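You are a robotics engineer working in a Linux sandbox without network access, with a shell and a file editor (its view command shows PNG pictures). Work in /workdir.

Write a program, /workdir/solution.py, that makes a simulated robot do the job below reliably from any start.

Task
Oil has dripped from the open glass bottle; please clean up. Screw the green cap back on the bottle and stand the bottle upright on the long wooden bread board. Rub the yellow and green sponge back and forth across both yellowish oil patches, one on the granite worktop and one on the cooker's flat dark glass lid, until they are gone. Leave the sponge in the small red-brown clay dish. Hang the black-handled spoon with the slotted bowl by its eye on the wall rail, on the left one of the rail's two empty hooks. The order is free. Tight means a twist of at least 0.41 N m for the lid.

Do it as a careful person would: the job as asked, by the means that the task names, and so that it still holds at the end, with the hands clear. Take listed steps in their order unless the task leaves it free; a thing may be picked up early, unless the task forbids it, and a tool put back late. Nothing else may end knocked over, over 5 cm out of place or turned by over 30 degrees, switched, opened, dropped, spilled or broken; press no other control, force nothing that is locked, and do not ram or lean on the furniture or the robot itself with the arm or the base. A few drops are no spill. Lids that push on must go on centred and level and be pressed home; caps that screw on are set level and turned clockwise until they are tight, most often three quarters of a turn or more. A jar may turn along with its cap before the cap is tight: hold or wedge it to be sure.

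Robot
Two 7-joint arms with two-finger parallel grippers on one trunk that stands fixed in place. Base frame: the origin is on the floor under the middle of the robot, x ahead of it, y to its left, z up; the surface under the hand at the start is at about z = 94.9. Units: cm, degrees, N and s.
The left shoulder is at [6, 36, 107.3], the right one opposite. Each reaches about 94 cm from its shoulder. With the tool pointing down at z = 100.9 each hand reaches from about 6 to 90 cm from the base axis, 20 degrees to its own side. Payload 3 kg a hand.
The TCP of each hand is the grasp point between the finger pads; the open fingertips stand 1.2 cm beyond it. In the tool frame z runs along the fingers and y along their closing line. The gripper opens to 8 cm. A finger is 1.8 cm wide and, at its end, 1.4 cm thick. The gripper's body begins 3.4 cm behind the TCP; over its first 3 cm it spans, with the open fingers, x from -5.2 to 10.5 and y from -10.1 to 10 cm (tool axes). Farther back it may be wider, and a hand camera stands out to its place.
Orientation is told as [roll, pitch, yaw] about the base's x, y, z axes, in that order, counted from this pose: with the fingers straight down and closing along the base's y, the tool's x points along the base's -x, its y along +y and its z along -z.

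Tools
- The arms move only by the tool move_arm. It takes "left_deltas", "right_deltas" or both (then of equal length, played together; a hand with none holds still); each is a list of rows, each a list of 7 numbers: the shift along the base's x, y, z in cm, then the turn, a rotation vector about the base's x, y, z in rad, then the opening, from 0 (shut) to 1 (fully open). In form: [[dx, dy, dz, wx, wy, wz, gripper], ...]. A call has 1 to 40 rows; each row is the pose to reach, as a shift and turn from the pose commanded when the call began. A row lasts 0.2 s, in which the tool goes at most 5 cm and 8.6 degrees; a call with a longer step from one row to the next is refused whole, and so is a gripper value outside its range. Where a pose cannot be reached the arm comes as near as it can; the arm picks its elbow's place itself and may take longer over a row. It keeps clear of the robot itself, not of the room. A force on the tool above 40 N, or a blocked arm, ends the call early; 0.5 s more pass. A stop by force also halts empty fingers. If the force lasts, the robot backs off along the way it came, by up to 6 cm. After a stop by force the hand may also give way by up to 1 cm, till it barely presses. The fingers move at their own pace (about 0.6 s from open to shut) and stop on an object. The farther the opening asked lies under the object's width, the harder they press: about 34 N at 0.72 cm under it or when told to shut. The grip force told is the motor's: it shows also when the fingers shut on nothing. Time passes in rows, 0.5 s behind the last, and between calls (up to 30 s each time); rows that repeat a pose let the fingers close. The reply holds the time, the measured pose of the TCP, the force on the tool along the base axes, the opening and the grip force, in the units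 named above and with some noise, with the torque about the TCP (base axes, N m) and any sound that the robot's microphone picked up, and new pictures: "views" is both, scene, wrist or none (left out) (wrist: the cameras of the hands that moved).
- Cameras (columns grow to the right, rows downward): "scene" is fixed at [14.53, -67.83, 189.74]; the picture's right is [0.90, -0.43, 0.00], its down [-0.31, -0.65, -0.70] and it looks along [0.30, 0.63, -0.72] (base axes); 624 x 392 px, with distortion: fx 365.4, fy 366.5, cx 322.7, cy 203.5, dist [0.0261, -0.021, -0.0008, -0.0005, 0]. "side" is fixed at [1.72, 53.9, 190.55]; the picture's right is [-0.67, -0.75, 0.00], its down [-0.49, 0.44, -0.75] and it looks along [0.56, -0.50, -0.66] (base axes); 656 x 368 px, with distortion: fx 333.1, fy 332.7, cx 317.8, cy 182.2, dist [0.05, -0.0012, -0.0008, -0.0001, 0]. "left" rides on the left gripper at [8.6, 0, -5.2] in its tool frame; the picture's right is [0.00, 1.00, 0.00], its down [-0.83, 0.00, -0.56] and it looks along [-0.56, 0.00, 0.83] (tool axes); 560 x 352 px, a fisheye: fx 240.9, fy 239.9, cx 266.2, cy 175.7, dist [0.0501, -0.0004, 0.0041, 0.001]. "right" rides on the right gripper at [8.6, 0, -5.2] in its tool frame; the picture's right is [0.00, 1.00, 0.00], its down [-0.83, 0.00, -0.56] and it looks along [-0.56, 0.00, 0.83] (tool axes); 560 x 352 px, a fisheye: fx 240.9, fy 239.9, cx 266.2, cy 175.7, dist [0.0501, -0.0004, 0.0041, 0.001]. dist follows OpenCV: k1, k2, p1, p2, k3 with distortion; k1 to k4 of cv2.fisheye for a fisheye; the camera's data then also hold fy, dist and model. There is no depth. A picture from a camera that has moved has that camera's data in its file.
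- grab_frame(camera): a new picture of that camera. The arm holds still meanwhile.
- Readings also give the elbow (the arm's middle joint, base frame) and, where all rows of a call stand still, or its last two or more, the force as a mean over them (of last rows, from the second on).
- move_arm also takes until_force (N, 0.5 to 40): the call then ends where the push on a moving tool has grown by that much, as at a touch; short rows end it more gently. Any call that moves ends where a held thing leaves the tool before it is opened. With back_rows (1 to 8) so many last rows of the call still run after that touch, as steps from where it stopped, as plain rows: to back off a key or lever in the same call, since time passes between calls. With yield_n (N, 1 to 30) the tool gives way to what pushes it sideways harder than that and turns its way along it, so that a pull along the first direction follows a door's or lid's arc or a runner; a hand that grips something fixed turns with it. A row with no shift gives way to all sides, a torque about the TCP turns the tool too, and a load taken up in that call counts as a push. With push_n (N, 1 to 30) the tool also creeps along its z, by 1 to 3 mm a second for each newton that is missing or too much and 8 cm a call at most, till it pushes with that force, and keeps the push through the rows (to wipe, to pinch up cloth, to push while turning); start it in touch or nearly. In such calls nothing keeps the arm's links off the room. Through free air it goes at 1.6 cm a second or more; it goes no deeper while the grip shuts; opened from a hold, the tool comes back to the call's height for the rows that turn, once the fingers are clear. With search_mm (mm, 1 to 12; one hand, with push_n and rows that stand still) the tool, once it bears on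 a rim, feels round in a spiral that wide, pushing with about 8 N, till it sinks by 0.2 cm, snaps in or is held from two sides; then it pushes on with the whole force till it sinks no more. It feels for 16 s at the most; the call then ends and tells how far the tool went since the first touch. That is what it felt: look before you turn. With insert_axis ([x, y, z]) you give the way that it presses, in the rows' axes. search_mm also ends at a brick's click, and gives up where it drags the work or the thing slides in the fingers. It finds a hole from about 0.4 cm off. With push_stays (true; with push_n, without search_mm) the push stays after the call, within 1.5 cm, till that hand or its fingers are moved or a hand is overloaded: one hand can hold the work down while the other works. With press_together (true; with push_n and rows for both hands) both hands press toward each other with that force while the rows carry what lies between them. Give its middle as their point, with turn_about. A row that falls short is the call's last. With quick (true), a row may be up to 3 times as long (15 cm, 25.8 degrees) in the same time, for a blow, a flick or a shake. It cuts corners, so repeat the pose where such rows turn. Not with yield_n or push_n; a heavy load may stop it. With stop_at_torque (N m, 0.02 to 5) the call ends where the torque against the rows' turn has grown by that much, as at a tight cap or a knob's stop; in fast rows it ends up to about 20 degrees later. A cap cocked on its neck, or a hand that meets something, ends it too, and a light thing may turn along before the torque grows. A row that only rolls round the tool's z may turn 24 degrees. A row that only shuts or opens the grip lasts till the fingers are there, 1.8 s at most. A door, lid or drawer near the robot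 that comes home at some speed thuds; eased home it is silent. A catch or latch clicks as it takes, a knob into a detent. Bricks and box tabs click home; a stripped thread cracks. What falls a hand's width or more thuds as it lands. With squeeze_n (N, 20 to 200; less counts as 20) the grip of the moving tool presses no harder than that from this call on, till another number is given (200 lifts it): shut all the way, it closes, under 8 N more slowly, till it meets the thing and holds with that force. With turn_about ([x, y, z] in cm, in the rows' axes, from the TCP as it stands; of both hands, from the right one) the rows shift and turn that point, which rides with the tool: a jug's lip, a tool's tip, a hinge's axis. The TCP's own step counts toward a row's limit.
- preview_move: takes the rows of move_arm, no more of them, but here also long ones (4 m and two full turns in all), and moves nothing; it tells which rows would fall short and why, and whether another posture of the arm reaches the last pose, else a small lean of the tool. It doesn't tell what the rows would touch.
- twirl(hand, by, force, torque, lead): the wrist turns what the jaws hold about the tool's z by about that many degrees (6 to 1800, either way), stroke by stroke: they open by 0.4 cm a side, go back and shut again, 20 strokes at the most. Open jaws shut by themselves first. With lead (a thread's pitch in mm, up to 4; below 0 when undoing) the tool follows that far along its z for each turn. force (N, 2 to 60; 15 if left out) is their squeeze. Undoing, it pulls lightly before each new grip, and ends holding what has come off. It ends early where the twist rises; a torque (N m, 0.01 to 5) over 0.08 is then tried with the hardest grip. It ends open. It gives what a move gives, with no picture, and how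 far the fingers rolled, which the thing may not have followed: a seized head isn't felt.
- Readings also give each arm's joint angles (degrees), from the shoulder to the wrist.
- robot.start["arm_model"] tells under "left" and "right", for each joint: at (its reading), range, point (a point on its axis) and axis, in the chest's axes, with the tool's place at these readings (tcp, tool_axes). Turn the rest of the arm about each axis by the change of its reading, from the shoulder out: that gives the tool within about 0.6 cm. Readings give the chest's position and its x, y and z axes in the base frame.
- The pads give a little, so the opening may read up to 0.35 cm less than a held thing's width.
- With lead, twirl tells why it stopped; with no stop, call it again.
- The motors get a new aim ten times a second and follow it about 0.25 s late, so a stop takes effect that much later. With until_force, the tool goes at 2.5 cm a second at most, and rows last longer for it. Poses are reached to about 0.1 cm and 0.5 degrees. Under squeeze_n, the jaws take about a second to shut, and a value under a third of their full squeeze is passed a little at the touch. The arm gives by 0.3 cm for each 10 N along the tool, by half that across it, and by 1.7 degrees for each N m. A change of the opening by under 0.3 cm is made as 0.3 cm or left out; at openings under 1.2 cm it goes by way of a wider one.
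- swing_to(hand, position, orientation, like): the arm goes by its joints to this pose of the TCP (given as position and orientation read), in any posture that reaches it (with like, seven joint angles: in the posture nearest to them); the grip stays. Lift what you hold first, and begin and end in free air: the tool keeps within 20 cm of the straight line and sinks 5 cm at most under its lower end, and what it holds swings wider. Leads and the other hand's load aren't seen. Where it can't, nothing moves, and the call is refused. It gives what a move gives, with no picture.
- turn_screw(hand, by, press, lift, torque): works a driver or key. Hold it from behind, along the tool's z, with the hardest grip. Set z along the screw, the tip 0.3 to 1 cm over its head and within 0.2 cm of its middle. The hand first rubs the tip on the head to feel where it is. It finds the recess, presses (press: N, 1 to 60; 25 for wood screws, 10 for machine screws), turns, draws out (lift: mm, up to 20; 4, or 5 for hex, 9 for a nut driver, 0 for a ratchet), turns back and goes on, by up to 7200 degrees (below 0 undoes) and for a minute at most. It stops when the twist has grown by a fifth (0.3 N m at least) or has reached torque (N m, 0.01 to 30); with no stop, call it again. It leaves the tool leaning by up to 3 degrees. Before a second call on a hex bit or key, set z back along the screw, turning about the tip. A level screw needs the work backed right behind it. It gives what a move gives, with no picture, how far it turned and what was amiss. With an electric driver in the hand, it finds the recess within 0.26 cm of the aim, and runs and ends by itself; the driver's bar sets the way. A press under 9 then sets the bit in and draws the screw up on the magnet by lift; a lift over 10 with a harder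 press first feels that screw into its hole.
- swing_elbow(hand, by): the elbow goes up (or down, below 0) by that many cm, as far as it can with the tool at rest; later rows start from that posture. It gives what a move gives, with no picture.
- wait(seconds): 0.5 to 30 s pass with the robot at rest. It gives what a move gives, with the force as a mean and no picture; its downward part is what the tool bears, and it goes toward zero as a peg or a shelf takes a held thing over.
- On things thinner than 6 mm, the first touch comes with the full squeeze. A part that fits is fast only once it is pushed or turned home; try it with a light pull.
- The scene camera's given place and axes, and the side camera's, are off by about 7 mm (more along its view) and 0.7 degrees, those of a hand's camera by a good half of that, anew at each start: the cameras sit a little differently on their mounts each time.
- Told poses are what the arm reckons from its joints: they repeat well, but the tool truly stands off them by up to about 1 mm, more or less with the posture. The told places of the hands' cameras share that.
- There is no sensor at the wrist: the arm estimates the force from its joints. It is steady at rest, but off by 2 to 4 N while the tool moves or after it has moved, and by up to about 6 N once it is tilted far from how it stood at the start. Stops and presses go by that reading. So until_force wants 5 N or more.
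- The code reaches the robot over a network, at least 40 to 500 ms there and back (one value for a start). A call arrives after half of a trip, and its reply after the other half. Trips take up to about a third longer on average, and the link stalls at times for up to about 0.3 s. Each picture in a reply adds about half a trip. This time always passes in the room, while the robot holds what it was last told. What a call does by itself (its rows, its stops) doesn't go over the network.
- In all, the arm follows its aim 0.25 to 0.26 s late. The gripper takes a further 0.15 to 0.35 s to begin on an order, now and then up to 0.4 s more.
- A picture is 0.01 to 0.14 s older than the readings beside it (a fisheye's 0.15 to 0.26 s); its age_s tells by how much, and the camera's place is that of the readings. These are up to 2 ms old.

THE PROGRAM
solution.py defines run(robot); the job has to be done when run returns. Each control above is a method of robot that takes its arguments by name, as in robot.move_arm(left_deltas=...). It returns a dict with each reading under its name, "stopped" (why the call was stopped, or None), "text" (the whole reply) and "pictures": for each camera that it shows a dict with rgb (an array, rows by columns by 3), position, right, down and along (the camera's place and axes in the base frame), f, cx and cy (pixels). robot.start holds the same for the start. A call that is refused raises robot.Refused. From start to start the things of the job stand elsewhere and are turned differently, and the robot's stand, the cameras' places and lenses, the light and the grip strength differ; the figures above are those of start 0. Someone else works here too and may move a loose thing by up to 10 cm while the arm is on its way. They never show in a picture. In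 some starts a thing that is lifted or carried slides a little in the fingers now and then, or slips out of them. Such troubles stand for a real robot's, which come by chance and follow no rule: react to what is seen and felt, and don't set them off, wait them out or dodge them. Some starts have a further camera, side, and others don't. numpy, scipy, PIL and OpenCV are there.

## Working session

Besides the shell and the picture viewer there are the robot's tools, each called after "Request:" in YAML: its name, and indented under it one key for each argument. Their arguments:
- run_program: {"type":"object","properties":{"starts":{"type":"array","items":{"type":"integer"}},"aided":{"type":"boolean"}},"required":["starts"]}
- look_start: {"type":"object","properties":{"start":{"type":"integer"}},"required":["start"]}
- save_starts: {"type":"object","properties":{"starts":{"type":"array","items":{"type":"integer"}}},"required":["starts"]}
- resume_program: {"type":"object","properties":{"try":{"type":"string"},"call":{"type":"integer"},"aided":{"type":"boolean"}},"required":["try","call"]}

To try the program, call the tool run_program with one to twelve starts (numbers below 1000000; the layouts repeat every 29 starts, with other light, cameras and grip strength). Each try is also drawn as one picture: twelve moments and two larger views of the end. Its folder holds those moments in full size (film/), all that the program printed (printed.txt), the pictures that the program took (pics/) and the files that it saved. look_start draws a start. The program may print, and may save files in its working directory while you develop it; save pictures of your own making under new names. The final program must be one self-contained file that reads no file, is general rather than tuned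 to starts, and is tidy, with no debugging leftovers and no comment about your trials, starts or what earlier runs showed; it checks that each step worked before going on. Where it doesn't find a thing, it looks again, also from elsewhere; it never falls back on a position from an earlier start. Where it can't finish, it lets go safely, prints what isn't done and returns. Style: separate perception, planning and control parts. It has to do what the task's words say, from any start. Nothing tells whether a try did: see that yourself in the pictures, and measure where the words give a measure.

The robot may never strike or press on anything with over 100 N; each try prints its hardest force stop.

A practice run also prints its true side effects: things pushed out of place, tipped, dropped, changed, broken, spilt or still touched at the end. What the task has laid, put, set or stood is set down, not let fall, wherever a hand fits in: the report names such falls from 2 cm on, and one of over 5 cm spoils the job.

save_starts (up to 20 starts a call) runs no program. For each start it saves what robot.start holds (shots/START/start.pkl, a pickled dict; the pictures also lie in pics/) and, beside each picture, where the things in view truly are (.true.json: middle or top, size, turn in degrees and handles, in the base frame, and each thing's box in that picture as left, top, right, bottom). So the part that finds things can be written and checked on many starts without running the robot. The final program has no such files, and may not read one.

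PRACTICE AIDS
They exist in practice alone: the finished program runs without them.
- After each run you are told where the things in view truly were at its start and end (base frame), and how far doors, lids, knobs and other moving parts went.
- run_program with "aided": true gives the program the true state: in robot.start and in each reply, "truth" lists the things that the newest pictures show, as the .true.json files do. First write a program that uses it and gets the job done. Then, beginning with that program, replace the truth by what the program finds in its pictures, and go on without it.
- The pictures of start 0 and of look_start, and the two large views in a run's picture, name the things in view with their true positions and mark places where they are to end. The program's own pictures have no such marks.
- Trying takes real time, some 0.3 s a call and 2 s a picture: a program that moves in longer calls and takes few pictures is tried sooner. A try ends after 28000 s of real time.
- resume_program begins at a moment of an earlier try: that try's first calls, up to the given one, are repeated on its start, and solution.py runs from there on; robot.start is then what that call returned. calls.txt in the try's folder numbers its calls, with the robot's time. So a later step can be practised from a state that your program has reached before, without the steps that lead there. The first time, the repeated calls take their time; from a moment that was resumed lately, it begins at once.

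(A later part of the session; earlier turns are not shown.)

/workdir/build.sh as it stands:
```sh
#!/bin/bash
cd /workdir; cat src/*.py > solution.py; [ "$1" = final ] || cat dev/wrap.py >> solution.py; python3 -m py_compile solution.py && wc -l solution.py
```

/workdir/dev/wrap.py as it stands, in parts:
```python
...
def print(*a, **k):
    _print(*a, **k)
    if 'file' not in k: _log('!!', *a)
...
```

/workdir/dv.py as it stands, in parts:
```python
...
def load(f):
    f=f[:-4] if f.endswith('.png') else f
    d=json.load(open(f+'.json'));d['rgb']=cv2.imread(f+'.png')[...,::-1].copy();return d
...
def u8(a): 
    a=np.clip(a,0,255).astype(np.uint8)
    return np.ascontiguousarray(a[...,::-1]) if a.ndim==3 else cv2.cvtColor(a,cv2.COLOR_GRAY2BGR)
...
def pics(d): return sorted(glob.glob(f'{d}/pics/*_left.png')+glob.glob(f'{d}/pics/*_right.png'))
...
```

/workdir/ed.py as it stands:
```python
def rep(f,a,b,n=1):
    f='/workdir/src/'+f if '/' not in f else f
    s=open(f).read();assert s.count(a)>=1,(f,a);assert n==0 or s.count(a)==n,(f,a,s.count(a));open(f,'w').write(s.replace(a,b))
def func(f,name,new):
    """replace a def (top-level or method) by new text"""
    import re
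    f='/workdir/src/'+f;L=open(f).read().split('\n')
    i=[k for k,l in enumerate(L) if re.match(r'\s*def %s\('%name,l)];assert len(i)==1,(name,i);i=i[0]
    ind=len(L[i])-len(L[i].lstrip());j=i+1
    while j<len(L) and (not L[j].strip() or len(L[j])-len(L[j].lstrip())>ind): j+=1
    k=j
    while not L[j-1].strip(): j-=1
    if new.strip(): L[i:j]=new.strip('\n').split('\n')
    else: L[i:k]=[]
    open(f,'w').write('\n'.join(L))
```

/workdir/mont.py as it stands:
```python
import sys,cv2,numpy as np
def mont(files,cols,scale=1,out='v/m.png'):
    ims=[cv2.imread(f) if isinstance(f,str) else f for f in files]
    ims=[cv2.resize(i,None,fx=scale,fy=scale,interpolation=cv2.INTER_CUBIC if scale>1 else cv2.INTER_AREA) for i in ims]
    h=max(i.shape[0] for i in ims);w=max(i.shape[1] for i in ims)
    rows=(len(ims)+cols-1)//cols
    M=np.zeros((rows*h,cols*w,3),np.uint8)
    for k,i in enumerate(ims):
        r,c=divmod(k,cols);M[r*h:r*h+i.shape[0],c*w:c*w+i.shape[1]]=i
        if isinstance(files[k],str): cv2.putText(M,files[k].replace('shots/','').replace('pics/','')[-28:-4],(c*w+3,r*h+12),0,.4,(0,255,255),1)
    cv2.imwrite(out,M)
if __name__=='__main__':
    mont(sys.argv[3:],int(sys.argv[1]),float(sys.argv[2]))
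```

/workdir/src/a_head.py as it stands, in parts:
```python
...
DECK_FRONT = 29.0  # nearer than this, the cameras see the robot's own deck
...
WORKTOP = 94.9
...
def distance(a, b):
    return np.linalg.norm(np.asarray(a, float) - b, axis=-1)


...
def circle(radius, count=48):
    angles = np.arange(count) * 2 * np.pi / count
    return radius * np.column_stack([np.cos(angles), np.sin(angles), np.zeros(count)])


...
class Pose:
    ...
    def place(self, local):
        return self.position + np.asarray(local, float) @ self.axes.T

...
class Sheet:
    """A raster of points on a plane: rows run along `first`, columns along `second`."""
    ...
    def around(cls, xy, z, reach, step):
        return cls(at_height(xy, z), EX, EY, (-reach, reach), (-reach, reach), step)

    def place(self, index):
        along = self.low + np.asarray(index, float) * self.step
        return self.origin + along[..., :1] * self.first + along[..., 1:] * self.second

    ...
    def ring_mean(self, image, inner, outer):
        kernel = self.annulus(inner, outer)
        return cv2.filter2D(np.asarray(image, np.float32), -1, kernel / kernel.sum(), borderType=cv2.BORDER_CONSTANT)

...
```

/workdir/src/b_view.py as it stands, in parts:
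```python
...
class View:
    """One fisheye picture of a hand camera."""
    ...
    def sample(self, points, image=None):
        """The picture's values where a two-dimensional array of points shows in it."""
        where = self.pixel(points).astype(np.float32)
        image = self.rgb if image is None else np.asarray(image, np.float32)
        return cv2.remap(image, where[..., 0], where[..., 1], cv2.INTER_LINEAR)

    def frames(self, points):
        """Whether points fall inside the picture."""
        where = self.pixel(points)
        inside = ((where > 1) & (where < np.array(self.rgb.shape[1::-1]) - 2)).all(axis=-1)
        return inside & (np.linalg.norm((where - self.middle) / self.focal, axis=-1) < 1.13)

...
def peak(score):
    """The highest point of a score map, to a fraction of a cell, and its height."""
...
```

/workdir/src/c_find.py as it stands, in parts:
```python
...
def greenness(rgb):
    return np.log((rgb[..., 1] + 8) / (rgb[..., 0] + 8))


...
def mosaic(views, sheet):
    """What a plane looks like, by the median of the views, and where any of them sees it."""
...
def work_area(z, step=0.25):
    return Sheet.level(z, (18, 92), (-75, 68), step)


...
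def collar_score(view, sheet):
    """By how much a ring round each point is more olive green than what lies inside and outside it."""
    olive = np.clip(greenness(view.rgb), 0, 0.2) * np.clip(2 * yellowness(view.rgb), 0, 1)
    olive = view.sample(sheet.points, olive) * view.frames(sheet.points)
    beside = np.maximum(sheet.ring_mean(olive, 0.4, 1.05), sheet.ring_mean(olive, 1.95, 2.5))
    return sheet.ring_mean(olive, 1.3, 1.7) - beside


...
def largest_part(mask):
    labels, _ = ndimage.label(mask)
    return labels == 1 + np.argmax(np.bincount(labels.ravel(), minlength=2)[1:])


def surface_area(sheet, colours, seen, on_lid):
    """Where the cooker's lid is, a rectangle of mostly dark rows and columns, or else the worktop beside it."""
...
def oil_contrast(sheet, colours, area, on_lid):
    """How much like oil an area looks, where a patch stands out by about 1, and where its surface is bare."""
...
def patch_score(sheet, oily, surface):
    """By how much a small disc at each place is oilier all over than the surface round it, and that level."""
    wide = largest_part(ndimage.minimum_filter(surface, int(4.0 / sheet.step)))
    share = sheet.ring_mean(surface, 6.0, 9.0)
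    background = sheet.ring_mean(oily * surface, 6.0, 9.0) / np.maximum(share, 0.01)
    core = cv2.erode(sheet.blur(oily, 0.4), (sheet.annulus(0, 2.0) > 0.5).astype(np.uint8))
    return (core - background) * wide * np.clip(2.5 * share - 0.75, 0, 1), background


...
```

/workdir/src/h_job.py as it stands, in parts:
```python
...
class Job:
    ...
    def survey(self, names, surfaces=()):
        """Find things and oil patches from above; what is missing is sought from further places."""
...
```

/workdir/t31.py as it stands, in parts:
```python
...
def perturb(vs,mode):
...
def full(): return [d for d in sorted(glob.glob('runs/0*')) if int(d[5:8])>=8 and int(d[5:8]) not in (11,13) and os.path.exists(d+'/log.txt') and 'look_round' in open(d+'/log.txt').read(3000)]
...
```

```bash
cd /workdir && cat t36.py; echo ------; cat t35.py | head -40; python3 -c "
import pickle
d=pickle.load(open('v/collar.pkl','rb'));print(type(d),len(d));print(d[0] if isinstance(d,list) else list(d.items())[:2])"
```

```text
from t31 import *
W=pickle.load(open('v/collar.pkl','rb'))
def sectors(sheet,img,n):
    ring=sheet.annulus(1.3,1.7);o=np.indices(ring.shape)-len(ring)//2;a=np.arctan2(*o)
    return np.array([cv2.filter2D(img,-1,(k/k.sum()).astype(np.float32),borderType=0) for k in (ring*(np.cos(a-i*2*np.pi/n)>np.cos(np.pi/n)-1e-6) for i in range(n))])
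def scores(v,sheet):
    g=(np.clip(v.sample(sheet.points,greenness(v.rgb)),0,.3)*v.frames(sheet.points)).astype(np.float32)
    i,o=sheet.ring_mean(g,.4,1.05),sheet.ring_mean(g,1.95,2.5);b=np.maximum(i,o);s4=np.sort(sectors(sheet,g,4),0);s8=np.sort(sectors(sheet,g,8),0)
    g2=np.minimum(g,.12);c=sheet.ring_mean(g2,1.3,1.7)-np.maximum(sheet.ring_mean(g2,.4,1.05),sheet.ring_mean(g2,1.95,2.5))
    y=np.clip(v.sample(sheet.points,yellowness(v.rgb))/.5,0,1);g3=np.minimum(g,.2)*y;c3=sheet.ring_mean(g3,1.3,1.7)-np.maximum(sheet.ring_mean(g3,.4,1.05),sheet.ring_mean(g3,1.95,2.5))
    b3=np.maximum(sheet.ring_mean(g3,.4,1.05),sheet.ring_mean(g3,1.95,2.5))
    return np.array([s4.mean(0)-b,s4[:2].mean(0)-b,s8[:5].mean(0)-b,c,c3,np.sort(sectors(sheet,g3.astype(np.float32),4),0)[:2].mean(0)-b3])*v.sees(sheet.points)
R=[]
for n,dct,p in W:
    v=View.__new__(View);v.__dict__.update(dct);sh=work_area(p[2],.2);x=scores(v,sh);nr=distance(sh.points,p)<3;R.append([x[:,nr].max(1),x[:,~nr].max(1)])
def rep(R):
    R=np.array(R)*10
    for k in range(R.shape[2]):print(k,'true',np.sort(R[:,0,k])[[0,1,3,len(R)//2]],'false',np.sort(R[:,1,k])[[len(R)//2,-3,-2,-1]],'ratio',np.sort(R[:,1,k]/R[:,0,k])[-3:])
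rep(R);R=[]
for d in full():
    vs,mk=survey(d);b=truth(int(d.split('start')[1]))['bottle']['centre'][:2];sh=work_area(WORKTOP+COLLAR_HEIGHT,.2);nr=distance(sh.points[...,:2],b)<3
    x=sum(scores(v,sh) for v in vs)/np.sqrt(np.maximum(sum(v.sees(sh.points) for v in vs),1));R.append([x[:,nr].max(1),x[:,~nr].max(1)])
rep(R)
------
from t31 import *
import re
A=[];Sg=[]
for d in full():
    vs,mk=survey(d);n=int(d.split('start')[1]);T=truth(n);b=T['bottle']['centre'][:2]
    sh=work_area(WORKTOP+COLLAR_HEIGHT,.2);seen=np.array([v.sees(sh.points) for v in vs]);s=(np.array([collar_score(v,sh) for v in vs])*seen).sum(0);c=np.maximum(seen.sum(0),1);nr=distance(sh.points[...,:2],b)<3
    A.append([f(x) for x in (s/np.sqrt(c),s/(c+1)) for f in (lambda x:x[nr].max(),lambda x:x[~nr].max())])
    L=open(d+'/log.txt').read().split('\n')
    for i,l in enumerate(L):
        m=re.search(r'= find_bottle \(\((\[.*?\])',l)
        if not m: continue
        j=i-1
        while not L[j][0].isdigit(): j-=1
        if 'survey' in L[j]: continue
        p=np.array(eval(m[1]));q=re.search(r' R (\[.*?\]) (\[.*?\])',L[j]);tp=Pose(np.array(eval(q[1])),pointing_down(eval(q[2])[2]))
        fs=near(d,tp.place([8.6,0,-5.2]),.15)
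        if not fs: continue
        v=mk(fs[0]);sh=work_area(p[2]+COLLAR_HEIGHT,.2);x=collar_score(v,sh)*v.sees(sh.points);nr=distance(sh.points[...,:2],p[:2])<3
        Sg.append((x[nr].max(),x[~nr].max(),n,int(L[j].split()[0])))
A=np.array(A)*10;print(np.sort(A,0)[[0,1,14,-2,-1]].T)
Sg=np.array(Sg);print(len(Sg),np.sort(Sg[:,:2]*10,0)[[0,1,2,5,len(Sg)//2,-5,-2,-1]].T,np.sort(Sg[:,1]/Sg[:,0])[-5:]);print(Sg[np.argsort(Sg[:,0])[:3],2:])
<class 'list'> 141
(4011, {'hand': 'right', 'rgb': array([[[0.        , 0.        , 0.        ],
        [0.        , 0.        , 0.        ],
        [0.6776327 , 0.78484726, 1.1222105 ],
        ...,
        [1.3552654 , 0.        , 0.        ],
        [1.3552654 , 0.        , 0.        ],
        [0.6776327 , 0.78484726, 2.244421  ]],

       [[0.6776327 , 0.78484726, 1.1222105 ],
        [0.        , 0.        , 0.        ],
        [1.3552654 , 0.78484726, 1.1222105 ],
        ...,
        [0.        , 0.        , 0.        ],
        [0.        , 0.        , 0.        ],
        [1.3552654 , 0.78484726, 2.244421  ]],

       [[0.        , 0.        , 0.        ],
        [0.        , 0.        , 0.        ],
        [1.3552654 , 0.        , 1.1222105 ],
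        ...,
        [0.        , 0.        , 0.        ],
        [0.        , 0.        , 0.        ],
        [0.6776327 , 1.5696945 , 1.1222105 ]],

       ...,

       [[2.032898  , 2.3545418 , 3.3666315 ],
        [0.        , 1.5696945 , 1.1222105 ],
        [0.        , 0.78484726, 0.        ],
        ...,
        [0.        , 0.        , 0.        ],
        [0.        , 0.        , 0.        ],
        [0.        , 0.        , 0.        ]],

       [[1.3552654 , 1.5696945 , 1.1222105 ],
        [0.        , 0.78484726, 0.        ],
        [0.        , 0.        , 0.        ],
        ...,
        [0.        , 0.        , 0.        ],
        [0.        , 0.        , 0.        ],
        [0.        , 0.        , 0.        ]],

       [[1.3552654 , 0.78484726, 0.        ],
        [0.6776327 , 0.        , 1.1222105 ],
        [0.6776327 , 0.        , 0.        ],
        ...,
        [0.        , 0.        , 1.1222105 ],
        [0.        , 0.        , 0.        ],
        [0.        , 0.        , 0.        ]]],
      shape=(352, 560, 3), dtype=float32), 'focal': array([240.9, 239.9]), 'middle': array([266.2, 175.7]), 'distortion': array([ 1.00e-03,  4.10e-03, -4.00e-04,  5.01e-02,  1.00e+00]), 'told_position': array([ 35.69, -24.65, 130.22]), 'told_axes': array([[-0.25428357,  0.80164712,  0.54101919],
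       [ 0.96712804,  0.21181019,  0.14071173],
       [-0.00179222,  0.55901551, -0.82915526]]), 'position': array([ 35.69641925, -24.8374921 , 130.44843187]), 'axes': array([[-0.25471987,  0.79757286,  0.54680464],
       [ 0.96701382,  0.21092652,  0.14280853],
       [-0.00143539,  0.56514381, -0.82499116]])}, array([ 44.24, -22.23, 117.9 ]))
```

```bash
cd /workdir && cat > t37.py <<'EOF'
from t31 import *
W=pickle.load(open('v/collar.pkl','rb'))
def old(v,sheet):
    g=(np.clip(v.sample(sheet.points,greenness(v.rgb)),0,.3)*v.frames(sheet.points)).astype(np.float32)
    return sheet.ring_mean(g,1.3,1.7)-np.maximum(sheet.ring_mean(g,.4,1.05),sheet.ring_mean(g,1.95,2.5))
R=[];ims=[]
for n,dct,p in W:
    v=View.__new__(View);v.__dict__.update(dct);sh=Sheet.around(p,p[2],3.2,.05)
    a=sh.place(peak(old(v,sh))[0]);b=sh.place(peak(collar_score(v,sh))[0])
    R.append((n,distance(a,p),distance(a,b),distance(v.position,p),p[2]))
    if distance(a,b)>.15:
        im=u8(v.sample(sh.points));im=cv2.resize(im,None,fx=2,fy=2)
        for q,c in((a,(0,0,255)),(b,(255,0,0))):
            ij=((q-sh.origin)[:2]-sh.low)/sh.step*2;cv2.circle(im,(int(ij[1]),int(ij[0])),int(1.7/.025),c,1)
        cv2.putText(im,'%d %.1f'%(n,distance(v.position,p)),(2,12),0,.45,(255,255,255));ims.append(im)
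R=np.array(R);print(np.percentile(R[:,1:3],[50,75,90,95,100],axis=0).T);print(R[np.argsort(-R[:,2])[:16]])
print(np.histogram(R[:,3],10))
mont(ims[:15],5,1)
EOF
python3 t37.py; grep -n "collar_score" -A8 runs/012_start20714/*.py 2>/dev/null | head -30; ls runs/012_start20714
```

```text
[[0.01 0.01 0.21 0.29 0.51]
 [0.   0.01 0.01 0.01 0.02]]
[[21066.       0.       0.02    14.7    119.5 ]
 [21066.       0.16     0.02    14.75   119.5 ]
 [21858.       0.01     0.02    15.63   117.9 ]
 [22122.       0.17     0.02    14.57   119.5 ]
 [21066.       0.       0.02    14.66   119.5 ]
 [22122.       0.01     0.02    14.47   119.5 ]
 [22122.       0.01     0.02    14.47   119.5 ]
 [   32.       0.01     0.01    15.52   117.9 ]
 [20890.       0.01     0.01    15.64   117.9 ]
 [10025.       0.01     0.01    14.25   119.5 ]
 [10025.       0.       0.01    14.25   119.5 ]
 [ 4011.       0.01     0.01    15.4    117.9 ]
 [10025.       0.37     0.01    14.46   119.5 ]
 [22298.       0.24     0.01    14.23   119.5 ]
 [ 7023.       0.01     0.01    14.     119.5 ]
 [10032.       0.       0.01    15.11   117.9 ]]
(array([ 6,  6, 13, 39, 27, 15, 22,  9,  3,  1]), array([12.89, 13.25, 13.62, 13.98, 14.34, 14.7 , 15.06, 15.43, 15.79, 16.15, 16.51]))
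434:def collar_score(view, sheet):
435-    green = np.clip(view.sample(sheet.points, greenness(view.rgb)), 0.0, 0.3) * view.frames(sheet.points)
436-    beside = np.maximum(sheet.ring_mean(green, 0.4, 1.05), sheet.ring_mean(green, 1.95, 2.5))
437-    return sheet.ring_mean(green, 1.3, 1.7) - beside
438-
439-
440-def find_bottle(views, foot_level):
441-    """The foot of the open bottle, by the green collar under its mouth."""
442-    z = foot_level + COLLAR_HEIGHT
--
445:    scores = np.array([collar_score(view, sheet) for view in views]) * seen
446-    place, score = peak(scores.sum(axis=0) / np.maximum(seen.sum(axis=0), min(len(views), 3)))
447-    showing = [view for view in views if view.sees(sheet.place(place))]
448-    if score < 0.04 or not showing:
449-        return None
450-    sheet = Sheet.around(sheet.place(place), z, 3.2, 0.05)
451:    place, _ = peak(sum(collar_score(view, sheet) for view in showing))
452-    return Thing(at_height(sheet.place(place), foot_level))
453-
454-
455-def top_corners(bottle):
456-    return cylinder(bottle.centre + (COLLAR_HEIGHT - 0.2) * EZ, CAP_RADIUS, CAP_HEIGHT + 0.8)
457-
458-
459-def find_capped_bottle(views, foot_level):
calls.txt
film
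film.png
log.txt
pics
printed.txt
solution.pyTraceback (most recent call last):
  File "/workdir/t37.py", line 18, in <module>
    mont(ims[:15],5,1)
    ~~~~^^^^^^^^^^^^^^
  File "/workdir/mont.py", line 5, in mont
    h=max(i.shape[0] for i in ims);w=max(i.shape[1] for i in ims)
ValueError: max() iterable argument is empty
```

View /workdir/v/m.png

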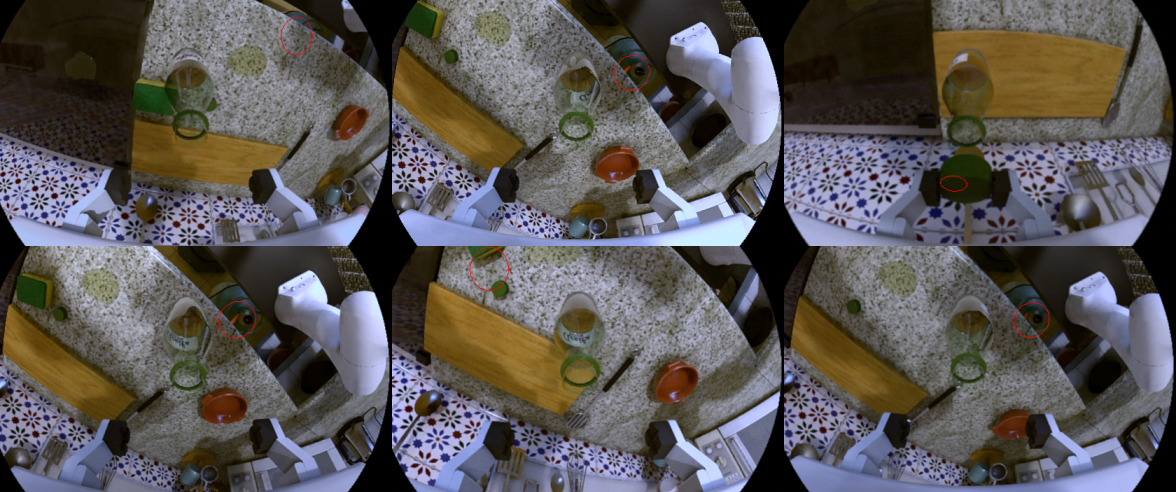

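```bash
cd /workdir && cat > t38.py <<'EOF'
from t31 import *
ims=[]
for n,mode in((3023,'x'),(3023,'g1.25'),(3023,'s1.3'),(2008,'x'),(2008,'r1.04'),(2008,'s1.3')):
    d=[d for d in full() if d.endswith('start%d'%n)][0]
    vs,mk=survey(d);vs=perturb(vs,mode);sheet=work_area(WORKTOP);c,seen=mosaic(vs,sheet)
    oily,surf=oil_contrast(sheet,c,surface_area(sheet,c,seen,False),False)
    wide=ndimage.minimum_filter(surf,16);lp=largest_part(wide)
    im=c.copy();im[~surf]*=(1,.3,.3);im[wide&~lp]*=(.5,.5,1.5);im[lp]*=1.4
    ims.append(u8(im)[::-1,::-1][:,:420])
mont(ims,3,1)
EOF
python3 t38.py
```

```text
(no output)
```

View /workdir/v/m.png

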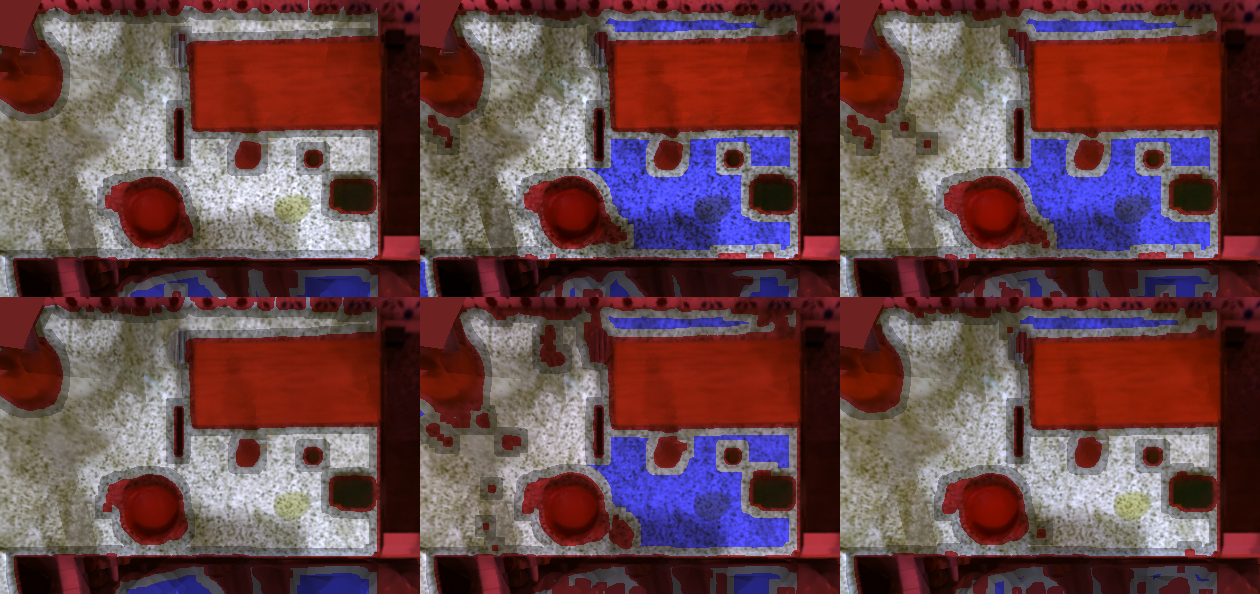

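```bash
cd /workdir && python3 - <<'EOF'
from ed import *
rep('src/c_find.py','''    wide = largest_part(ndimage.minimum_filter(surface, int(4.0 / sheet.step)))
''','''    wide = ndimage.minimum_filter(surface, int(4.0 / sheet.step)) & (sheet.points[..., 0] > DECK_FRONT)
''')
EOF
grep -n "wide = " src/c_find.py; nproc; time python3 t31.py x g1.25 s1.3 r1.04 g0.8 r0.96 s0.75
```

```text
335:    wide = ndimage.minimum_filter(surface, int(4.0 / sheet.step)) & (sheet.points[..., 0] > DECK_FRONT)
2
x 28 gr+ 0.80..1.42(7023) gr- 0.14..0.32(21594) grsize 0.15..1.90(7023) lid+ 0.76..1.19(10016) lid- 0.16..0.32(21330) lidsize 0.10..0.40(1005) bot+ 1.06..1.94(20978) bot- 0.16..0.43(6026) cap 0.01..0.16(22298) sponge 0.02..0.24(10016) dish 0.01..0.40(5010) board 0.01..0.40(3023) spoon 0.09..0.39(21330) []
g1.25 28 gr+ 0.95..1.74(7023) gr- 0.15..0.40(21594) grsize 0.15..1.90(7023) lid+ 0.70..1.09(10016) lid- 0.13..0.31(21154) lidsize 0.15..0.40(1005) bot+ 1.04..1.99(20978) bot- 0.15..0.38(64) cap 0.01..0.17(22298) sponge 0.01..0.24(10016) dish 0.03..0.46(5010) board 0.06..0.55(6026) spoon 0.09..0.45(21330) []
s1.3 28 gr+ 1.07..1.85(7023) gr- 0.16..0.50(21594) grsize 0.15..1.90(7023) lid+ 0.91..1.44(10016) lid- 0.20..0.40(21154) lidsize 0.10..0.65(22298) bot+ 1.01..2.00(20978) bot- 0.17..0.45(6026) cap 0.01..0.17(22298) sponge 0.03..0.25(10016) dish 0.06..0.47(5010) board 0.01..0.65(6026) spoon 0.09..0.39(21330) []
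r1.04 28 gr+ 0.91..1.43(7023) gr- 0.13..0.60(21594) grsize 0.15..1.90(8020) lid+ 0.74..1.16(10016) lid- 0.15..0.31(21330) lidsize 0.10..0.40(1005) bot+ 1.00..1.89(21242) bot- 0.15..0.41(6026) cap 0.02..0.23(7023) sponge 0.02..0.24(10016) dish 0.05..0.43(5010) board 0.05..0.62(6026) spoon 0.09..0.37(48) []
g0.8 28 gr+ 0.66..1.13(7023) gr- 0.13..0.31(20362) grsize 0.10..1.90(7023) lid+ 0.75..1.20(10016) lid- 0.12..0.33(21154) lidsize 0.10..0.65(22298) bot+ 0.97..1.78(21242) bot- 0.16..0.43(6026) cap 0.02..0.18(7023) sponge 0.03..0.23(10016) dish 0.02..0.37(10025) board 0.04..0.50(6026) spoon 0.07..0.33(21330) []
Still running in the background as job /tmp/bash_jobs.1000/3e29a619661f (pid 5945).
```

```bash
cd /workdir; cat /tmp/bash_jobs.1000/3e29a619661f/stdout | tail -3; cat /tmp/bash_jobs.1000/3e29a619661f/stderr; cat /tmp/bash_jobs.1000/3e29a619661f/rc; grep -n "wide = " src/c_find.py
```

```text
g0.8 28 gr+ 0.66..1.13(7023) gr- 0.13..0.31(20362) grsize 0.10..1.90(7023) lid+ 0.75..1.20(10016) lid- 0.12..0.33(21154) lidsize 0.10..0.65(22298) bot+ 0.97..1.78(21242) bot- 0.16..0.43(6026) cap 0.02..0.18(7023) sponge 0.03..0.23(10016) dish 0.02..0.37(10025) board 0.04..0.50(6026) spoon 0.07..0.33(21330) []
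r0.96 28 gr+ 0.78..1.34(7023) gr- 0.13..0.42(64) grsize 0.10..1.90(7023) lid+ 0.77..1.22(10016) lid- 0.16..0.33(21330) lidsize 0.10..0.40(1005) bot+ 1.01..1.98(20978) bot- 0.16..0.45(6026) cap 0.04..0.18(7023) sponge 0.02..0.24(10016) dish 0.02..0.38(5010) board 0.03..0.31(6026) spoon 0.09..0.39(21330) []
s0.75 28 gr+ 0.56..1.01(7023) gr- 0.13..0.24(21242) grsize 0.15..1.90(7023) lid+ 0.63..0.97(10016) lid- 0.13..0.29(21154) lidsize 0.15..0.40(1005) bot+ 0.90..1.73(21242) bot- 0.14..0.39(6026) sponge 0.03..0.23(10016) dish 0.01..0.32(5010) board 0.06..0.41(6026) spoon 0.09..0.37(48) [(1005, ['cap']), (4011, ['sponge'])]

real	12m19.437s
user	12m9.449s
sys	0m9.548s
0
335:    wide = ndimage.minimum_filter(surface, int(4.0 / sheet.step)) & (sheet.points[..., 0] > DECK_FRONT)
```

```bash
cd /workdir && ./build.sh
```

```text
1687 solution.py
```

Request:
run_program:
  starts: [22298,22122]
  aided: true

```text
start 22298: the program ran to its end; ended at 384 s after 130 calls; force stops 0; side effects: none; picture: runs/014_start22298/film.png
truly, at the start (base frame, cm): screw-top oil bottle middle [32.0, 7.8, 107.3], turned 101.0 degrees; long bread board middle [70.0, -8.5, 95.7], turned -89.0 degrees; sponge middle [51.0, -24.1, 96.5]; small clay dish middle [43.2, 34.1, 96.8], turned -82.0 degrees; slotted spoon middle [66.6, 18.2, 95.7], turned -90.0 degrees; tool rail hook 6 top [84.8, -13.0, 137.1], turned -90.0 degrees
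truly, at the end (base frame, cm): screw-top oil bottle middle [69.5, 3.3, 108.9], turned 78.0 degrees; long bread board middle [70.0, -8.5, 95.7], turned -89.0 degrees; sponge middle [43.2, 34.1, 97.3]; small clay dish middle [43.2, 34.1, 96.8], turned -82.0 degrees; slotted spoon middle [85.2, -12.9, 120.7], turned 101.0 degrees; tool rail hook 6 top [84.8, -13.0, 137.1], turned -90.0 degrees; cooker glass lid middle [49.1, -77.5, 94.0], turned to -0.0 degrees (shut 0.0, open 90.0); coffee cup middle [69.2, 53.6, 119.6], turned 71.0 degrees; serving spoon middle [85.0, -24.5, 119.6], turned -90.0 degrees; microwave time dial middle [62.1, 71.2, 111.9], turned to -0.0 degrees (shut 0.0, open 330.0); coffee cup middle [69.2, 56.9, 105.1], turned 7.0 degrees; coffee cup middle [71.5, 59.8, 117.2], turned -58.0 degrees; microwave stop button middle [60.2, 72.6, 105.4], slid to -0.0 (shut 0.0, open 0.3); coffee cup middle [75.9, 53.4, 117.5], turned -164.0 degrees; coffee cup middle [73.2, 52.5, 104.9], turned 137.0 degrees; microwave start button middle [64.2, 70.2, 105.4], slid to -0.0 (shut 0.0, open 0.3)
truly, parts that move: microwave time dial turns from 0 (shut) to 330 (open) degrees: -0 at the start, -0 to -0 on the way, -0 at the end; microwave stop button slides from 0 (shut) to 3 (open) mm: -0 at the start, -0 to -0 on the way, -0 at the end; microwave start button slides from 0 (shut) to 3 (open) mm: -0 at the start, -0 to -0 on the way, -0 at the end; cooker glass lid turns from 0 (shut) to 90 (open) degrees: -0 at the start, -0 to -0 on the way, -0 at the end; oven dial turns from 0 (shut) to 240 (open) degrees: 0 at the start, 0 to 0 on the way, 0 at the end; front left burner knob turns from 0 (shut) to 180 (open) degrees: 0 at the start, 0 to 0 on the way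, 0 at the end
[]

start 22122: the program ran to its end; ended at 383 s after 142 calls; force stops 0; side effects: none; picture: runs/014_start22122/film.png
truly, at the start (base frame, cm): screw-top oil bottle middle [37.8, 9.2, 107.3], turned -127.0 degrees; long bread board middle [65.8, -10.6, 95.7], turned -89.0 degrees; sponge middle [31.3, -26.2, 96.5]; small clay dish middle [58.0, 34.9, 96.8], turned 106.0 degrees; slotted spoon middle [66.6, 18.0, 95.7], turned -90.0 degrees; tool rail hook 6 top [84.8, -13.0, 137.1], turned -90.0 degrees
truly, at the end (base frame, cm): screw-top oil bottle middle [62.8, -3.0, 108.9], turned -162.0 degrees; long bread board middle [65.8, -10.6, 95.7], turned -89.0 degrees; sponge middle [58.0, 35.0, 97.3]; small clay dish middle [58.0, 34.9, 96.8], turned 106.0 degrees; slotted spoon middle [85.1, -13.1, 120.6], turned 87.0 degrees; tool rail hook 6 top [84.8, -13.0, 137.1], turned -90.0 degrees; coffee cup middle [69.2, 53.6, 119.6], turned 71.0 degrees; cooker glass lid middle [49.2, -77.5, 94.0], turned to -0.0 degrees (shut 0.0, open 90.0); front left burner knob middle [26.8, -57.3, 83.2], turned to 0.0 degrees (shut 0.0, open 180.0); back left burner knob middle [26.8, -64.5, 83.2], turned to 0.0 degrees (shut 0.0, open 180.0); serving spoon middle [85.1, -24.5, 119.6], turned -90.0 degrees; microwave time dial middle [62.1, 71.3, 111.9], turned to -0.0 degrees (shut 0.0, open 330.0); coffee cup middle [69.1, 56.9, 105.1], turned 7.0 degrees; coffee cup middle [71.4, 59.8, 117.2], turned -58.0 degrees; microwave stop button middle [60.2, 72.6, 105.4], slid to -0.0 (shut 0.0, open 0.3); coffee cup middle [75.9, 53.4, 117.5], turned -164.0 degrees
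truly, parts that move: microwave time dial turns from 0 (shut) to 330 (open) degrees: -0 at the start, -0 to -0 on the way, -0 at the end; microwave stop button slides from 0 (shut) to 3 (open) mm: -0 at the start, -0 to -0 on the way, -0 at the end; microwave start button slides from 0 (shut) to 3 (open) mm: -0 at the start, -0 to -0 on the way, -0 at the end; top green drawer slides from 0 (shut) to 390 (open) mm: 0 at the start, 0 to 0 on the way, 0 at the end; cooker glass lid turns from 0 (shut) to 90 (open) degrees: -0 at the start, -0 to -0 on the way, -0 at the end; front left burner knob turns from 0 (shut) to 180 (open) degrees: 0 at the start, 0 to 0 on the way, 0 at the end; oven dial turns from 0 (shut) to 240 (open) degrees: 0 at the start, 0 to 0 on the way, 0 at the end; back left burner knob turns from 0 (shut) to 180 (open) degrees: 0 at the start, 0 to 0 on the way, 0 at the end
[]
```

```bash
cd /workdir; cat lg.sh; for d in runs/014_*; do echo $d; cat $d/printed.txt; grep -n "oil_left\|!!" $d/log.txt; done; grep -n "wipe_patches" runs/014_start22122/log.txt | head -1; awk '/wipe_patches/{f=1} /hang_spoon/{f=0} f' runs/014_start22122/log.txt | grep -v "survey" | sed 's/ q \[.*\]//; s/ M \[[^]]*\]//; s/wipe_patches\///; s/stow_sponge\///' | cut -c1-170 | head -100
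```

```text
# lg.sh run from to [width]
awk -v a=$2 -v b=$3 '/^[0-9]/{n=$1} n>=a&&n<=b' runs/$1/log.txt | grep -vE 'T (cup|dial|knob|button|drawer)' | sed -E 's/, /,/g; s/ M \[[^]]*\]//; s/ q \[[^]]*\]//; s/stopped in row ([0-9]+) \([a-z]+ hand\): the force on the tool changed.*/TOUCH\1/; s/; the commanded pose.*//; s/  +/ /g; s/\[ /[/g; s/ \]/]/g; s/(cap_bottle|wipe_patches|stow_sponge|hang_spoon|look_round|stand_bottle_on_board)\///g' | cut -c1-${4:-200}
runs/014_start22122
[]
204:    = oil_left 0.31561744  0.2s
205:    = oil_left 0.083116814  0.1s
264:!! []
runs/014_start22298
[]
188:    = oil_left 0.2916889  0.1s
189:    = oil_left 0.089356214  0.1s
247:!! []
122:59 t156.5 wipe_patches/fetch/take/hover_over/park/go/move R [37.95, -56.98, 127.02] [-0.3, 0.0, 0.1] F [-0.3, 0.8, 0.7] M [-0.18, -0.05, -0.13] w 5.22 0.1 q [ -7 -33 -18 119 -10  92 -23]  
59 t156.5 fetch/take/hover_over/park/go/move R [37.95, -56.98, 127.02] [-0.3, 0.0, 0.1] F [-0.3, 0.8, 0.7] w 5.22 0.1  
60 t161.9 fetch/take/hover_over/go/move L [31.25, -26.1, 107.25] [0.3, -0.1, -26.0] F [-0.1, -2.0, 0.9] w 8.0 0.0  
61 t162.7 fetch/take/hover_over/look_again/look L [31.25, -26.11, 107.29] [0.3, -0.1, -26.0] F [0.2, -2.3, 0.9] w 8.0 0.0  
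    = find_sponge (([ 31.33, -26.13,  96.5 ]), -27.7)  0.1s
62 t164.6 fetch/take/move L [31.33, -26.08, 99.82] [0.0, 0.0, -27.5] F [-0.5, 0.0, 3.1] w 8.0 0.0  
63 t166.6 fetch/take/feel L [31.29, -26.17, 96.82] [0.0, 0.0, -28.0] F [-3.3, -0.8, 1.2] w 8.0 0.0  
64 t171.4 fetch/take/grip L [31.29, -26.21, 96.79] [-0.1, 0.0, -28.0] F [-3.4, 0.1, 1.7] w 2.88 12.8  
    = plan_rest (([ 39. , -21. ,  96.5]), 0.0)  0.2s
65 t174.0 fetch/lay_aside/carry/move L [38.99, -20.93, 100.35] [0.2, 0.2, -0.1] F [0.3, -0.4, 1.8] w 2.42 17.1  
      T sponge [ 39.  -21.  100.1] tilt None yaw None
66 t175.2 fetch/lay_aside/put_down/move L [38.99, -21.01, 98.23] [-0.1, -0.2, 0.3] F [-0.5, -1.2, 3.3] w 2.42 17.4  
      T sponge [ 39.  -21.   97.9] tilt None yaw None
67 t178.2 fetch/lay_aside/put_down/feel L [39.06, -21.09, 96.71] [0.1, 0.2, -0.2] F [0.0, -0.6, 3.0] w 2.42 17.9 stopped in row 12 (left hand): the force on the tool chan
      T sponge [ 39.  -21.1  96.6] tilt None yaw None
68 t179.7 fetch/lay_aside/put_down/grip L [39.06, -21.08, 96.7] [0.2, 0.2, -0.2] F [-2.6, -1.4, 1.8] w 8.0 0.1  
69 t182.1 fetch/lay_aside/put_down/move L [38.97, -20.92, 107.21] [-0.1, -0.3, -0.1] F [-1.0, 0.5, 2.5] w 8.0 0.1  
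70 t187.3 fetch/take/hover_over/park/go/move L [33.96, 41.99, 121.05] [-0.3, 0.1, 0.1] F [-2.0, -0.2, 1.3] w 8.0 0.1  
71 t191.5 fetch/take/hover_over/go/move R [38.98, -21.0, 107.23] [0.1, 0.2, 0.0] F [-0.2, -0.7, 0.8] w 8.0 0.0  
72 t192.3 fetch/take/hover_over/look_again/look R [39.01, -20.99, 107.26] [0.1, 0.1, 0.0] F [-0.3, -0.4, 0.2] w 8.0 0.0  
    = find_sponge (([ 38.96, -20.9 ,  96.5 ]), -1.2)  0.1s
73 t194.4 fetch/take/move R [38.9, -20.88, 99.81] [-0.2, 0.0, -1.4] F [-0.5, -0.1, 1.9] w 8.0 0.1  
74 t196.4 fetch/take/feel R [39.0, -20.91, 96.84] [0.1, -0.1, -1.0] F [-0.1, -0.6, 1.5] w 8.0 0.0  
75 t201.2 fetch/take/grip R [39.0, -20.92, 96.87] [0.1, -0.2, -1.0] F [-0.1, -0.7, 1.7] w 2.86 12.1  
      T sponge [ 39.1 -20.9  96.6] tilt None yaw None
76 t205.0 rub/carry/move R [49.79, -46.94, 100.36] [0.0, 0.0, 0.0] F [-2.3, 0.8, -0.5] w 2.4 17.7  
      T sponge [ 49.9 -47.  100.1] tilt None yaw None
77 t206.2 rub/move R [49.91, -46.85, 97.82] [-0.1, 0.0, 0.0] F [-0.9, -0.4, -0.2] w 2.4 17.4  
      T sponge [ 49.9 -46.9  97.5] tilt None yaw None
78 t207.9 rub/feel R [49.92, -46.93, 96.46] [-0.1, 0.0, 0.0] F [0.0, -1.1, 2.7] w 2.42 17.3 stopped in row 6 (right hand): the force on the tool changed by as much as was
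      T sponge [ 50.  -47.   96.3] tilt None yaw None
79 t216.5 rub/move R [48.17, -42.77, 96.24] [0.0, -0.1, 0.0] F [-0.3, 4.0, 7.4] w 2.42 18.0  
      T sponge [ 48.3 -42.8  96.3] tilt None yaw None
80 t225.1 rub/move R [49.77, -40.51, 96.23] [0.1, -0.1, 0.0] F [-1.3, 3.0, 6.6] w 2.42 17.5  
      T sponge [ 49.8 -40.5  96.3] tilt None yaw None
81 t226.4 rub/move R [49.92, -46.88, 96.23] [0.1, -0.1, 0.0] F [-0.7, 3.8, 5.1] w 2.42 18.3  
      T sponge [ 50.  -46.9  96.3] tilt None yaw None
82 t231.1 rub/carry/move R [39.92, -9.89, 100.09] [0.0, 0.0, 0.0] F [0.7, -2.0, 0.4] w 2.4 17.3  
      T sponge [40.  -9.9 99.8] tilt None yaw None
83 t232.2 rub/move R [40.07, -9.85, 97.8] [0.0, 0.0, -0.1] F [0.2, -0.6, 0.7] w 2.4 17.2  
      T sponge [40.2 -9.9 97.5] tilt None yaw None
84 t233.9 rub/feel R [40.15, -9.81, 96.67] [0.0, 0.0, 0.0] F [-1.7, -1.5, 2.3] w 2.4 17.5 stopped in row 5 (right hand): the force on the tool changed by as much as was a
      T sponge [40.3 -9.8 96.6] tilt None yaw None
85 t242.5 rub/move R [38.32, -5.72, 96.48] [0.2, -0.2, 0.0] F [-0.8, 3.5, 6.7] w 2.42 17.0  
      T sponge [38.5 -5.7 96.5] tilt None yaw None
86 t251.1 rub/move R [39.88, -3.44, 96.45] [0.1, -0.1, 0.0] F [-1.4, 3.3, 5.3] w 2.42 17.9  
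      T sponge [40.  -3.4 96.5] tilt None yaw None
87 t252.5 rub/move R [40.19, -9.72, 96.42] [0.2, -0.1, 0.0] F [-2.5, 4.7, 6.5] w 2.42 17.8  
      T sponge [40.3 -9.7 96.5] tilt None yaw None
    = plan_rest (([ 39. , -21. ,  96.5]), 0.0)  0.3s
88 t255.5 lay_aside/carry/move R [38.86, -21.09, 100.14] [-0.3, 0.2, 0.1] F [-1.1, 0.3, -0.9] w 2.4 17.5  
      T sponge [ 39.  -21.1  99.9] tilt None yaw None
89 t256.7 lay_aside/put_down/move R [39.05, -21.03, 98.18] [0.2, 0.0, 0.0] F [-1.0, -0.2, 0.1] w 2.4 17.2  
      T sponge [ 39.2 -21.1  97.9] tilt None yaw None
90 t259.5 lay_aside/put_down/feel R [39.08, -21.01, 96.61] [0.1, 0.1, 0.0] F [0.6, -1.1, 3.3] w 2.4 17.8 stopped in row 11 (right hand): the force on the tool changed by 
      T sponge [ 39.2 -21.1  96.5] tilt None yaw None
91 t260.9 lay_aside/put_down/grip R [39.06, -21.02, 96.54] [0.1, 0.1, 0.1] F [-0.3, -0.3, 0.0] w 8.0 0.1  
92 t263.5 lay_aside/put_down/move R [38.95, -21.01, 107.29] [0.1, 0.1, 0.0] F [0.3, -0.1, -1.8] w 8.0 0.0  
93 t265.9 go/move R [40.0, -19.98, 127.02] [-0.3, 0.0, 0.1] F [-1.7, -0.8, 0.9] w 8.0 0.1  
    = find_dish (([58.  , 35.12, 98.5 ]), 62.2)  0.4s
    = find_sponge (([ 39.18, -20.93,  96.5 ]), 1.1)  0.4s
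    = oil_left 0.31561744  0.2s
    = oil_left 0.083116814  0.1s
    = plan_sponge_place (([58.  , 35.12, 97.2 ]), 0.0)  0.0s
    = plan_sponge_place (([58.  , 35.12, 97.2 ]), 0.0)  0.0s
106 t291.6 fetch/take/hover_over/park/go/move R [38.02, -56.95, 127.0] [-0.1, -0.1, -0.2] F [-1.8, 1.2, -0.3] w 8.0 0.0  
107 t296.0 fetch/take/hover_over/go/move L [39.19, -20.93, 107.33] [0.1, -0.1, 0.9] F [-2.2, -0.7, -0.2] w 8.0 0.0  
108 t296.8 fetch/take/hover_over/look_again/look L [39.18, -20.94, 107.33] [0.1, -0.1, 0.9] F [-2.2, -0.7, -0.1] w 8.0 0.0  
    = find_sponge (([ 39.22, -20.91,  96.5 ]), 0.3)  0.1s
109 t298.7 fetch/take/move L [39.22, -20.89, 99.8] [-0.3, 0.2, 0.4] F [-1.1, -0.9, 2.0] w 8.0 0.2  
110 t300.7 fetch/take/feel L [39.19, -20.91, 96.73] [0.3, 0.0, 0.4] F [-2.2, -1.5, 2.1] w 8.0 0.1  
111 t305.5 fetch/take/grip L [39.2, -20.89, 96.8] [0.3, 0.0, 0.4] F [-2.1, -1.5, 2.2] w 2.88 12.6  
      T sponge [ 39.2 -20.9  96.6] tilt None yaw None
    = plan_sponge_place (([58.  , 35.12, 97.2 ]), 0.0)  0.0s
112 t311.9 carry_onto/carry/move L [58.0, 35.15, 102.63] [0.0, 0.1, 0.3] F [-1.9, -1.7, 0.7] w 2.4 17.2  
      T sponge [ 58.1  35.1 102.4] tilt None yaw None
113 t312.7 carry_onto/look L [58.0, 35.1, 102.66] [0.0, 0.0, 0.3] F [-1.6, -1.3, 0.8] w 2.4 17.1  
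    = find_past_load (([57.65, 35.08, 98.5 ]), 62.6)  0.0s
114 t314.2 put_down/move L [58.03, 35.09, 98.96] [0.0, 0.0, -0.2] F [-1.5, -0.9, 0.6] w 2.4 17.7  
      T sponge [58.1 35.  98.7] tilt None yaw None
115 t316.9 put_down/feel L [58.03, 35.12, 97.49] [0.1, 0.0, -0.2] F [-0.5, 0.2, 3.1] w 2.42 18.1 stopped in row 10 (left hand): the force on the tool changed by as much a
      T sponge [58.1 35.1 97.4] tilt None yaw None
116 t318.5 put_down/grip L [58.02, 35.12, 97.47] [0.1, 0.0, -0.2] F [-1.9, -0.2, 1.4] w 6.92 0.0  
117 t320.9 put_down/move L [57.94, 35.1, 107.98] [0.1, 0.0, -0.2] F [-1.2, -0.7, 2.0] w 6.92 0.1  
118 t321.6 look_again/look L [57.94, 35.09, 107.96] [0.1, 0.0, -0.2] F [-1.3, -0.7, 2.2] w 6.92 0.1  
    = find_sponge (([58.03, 35.2 , 97.2 ]), -1.8)  0.1s
    = plan_sponge_place (([58.  , 35.12, 97.2 ]), 0.0)  0.0s
    = plan_hanger right  0.0s
```

```bash
cd /workdir && cat > t39.py <<'EOF'
from dv import *
ims=[]
for d in sorted(glob.glob('runs/%s_*'%sys.argv[1])):
    vs,mk=survey(d);P=pics(d)
    for f in P[-2:]:
        im=mk(f).rgb[:260,110:430];ims.append(u8(im*110/np.median(im)))
mont(ims,4,1)
EOF
python3 t39.py 014
```

```text
(no output)
```

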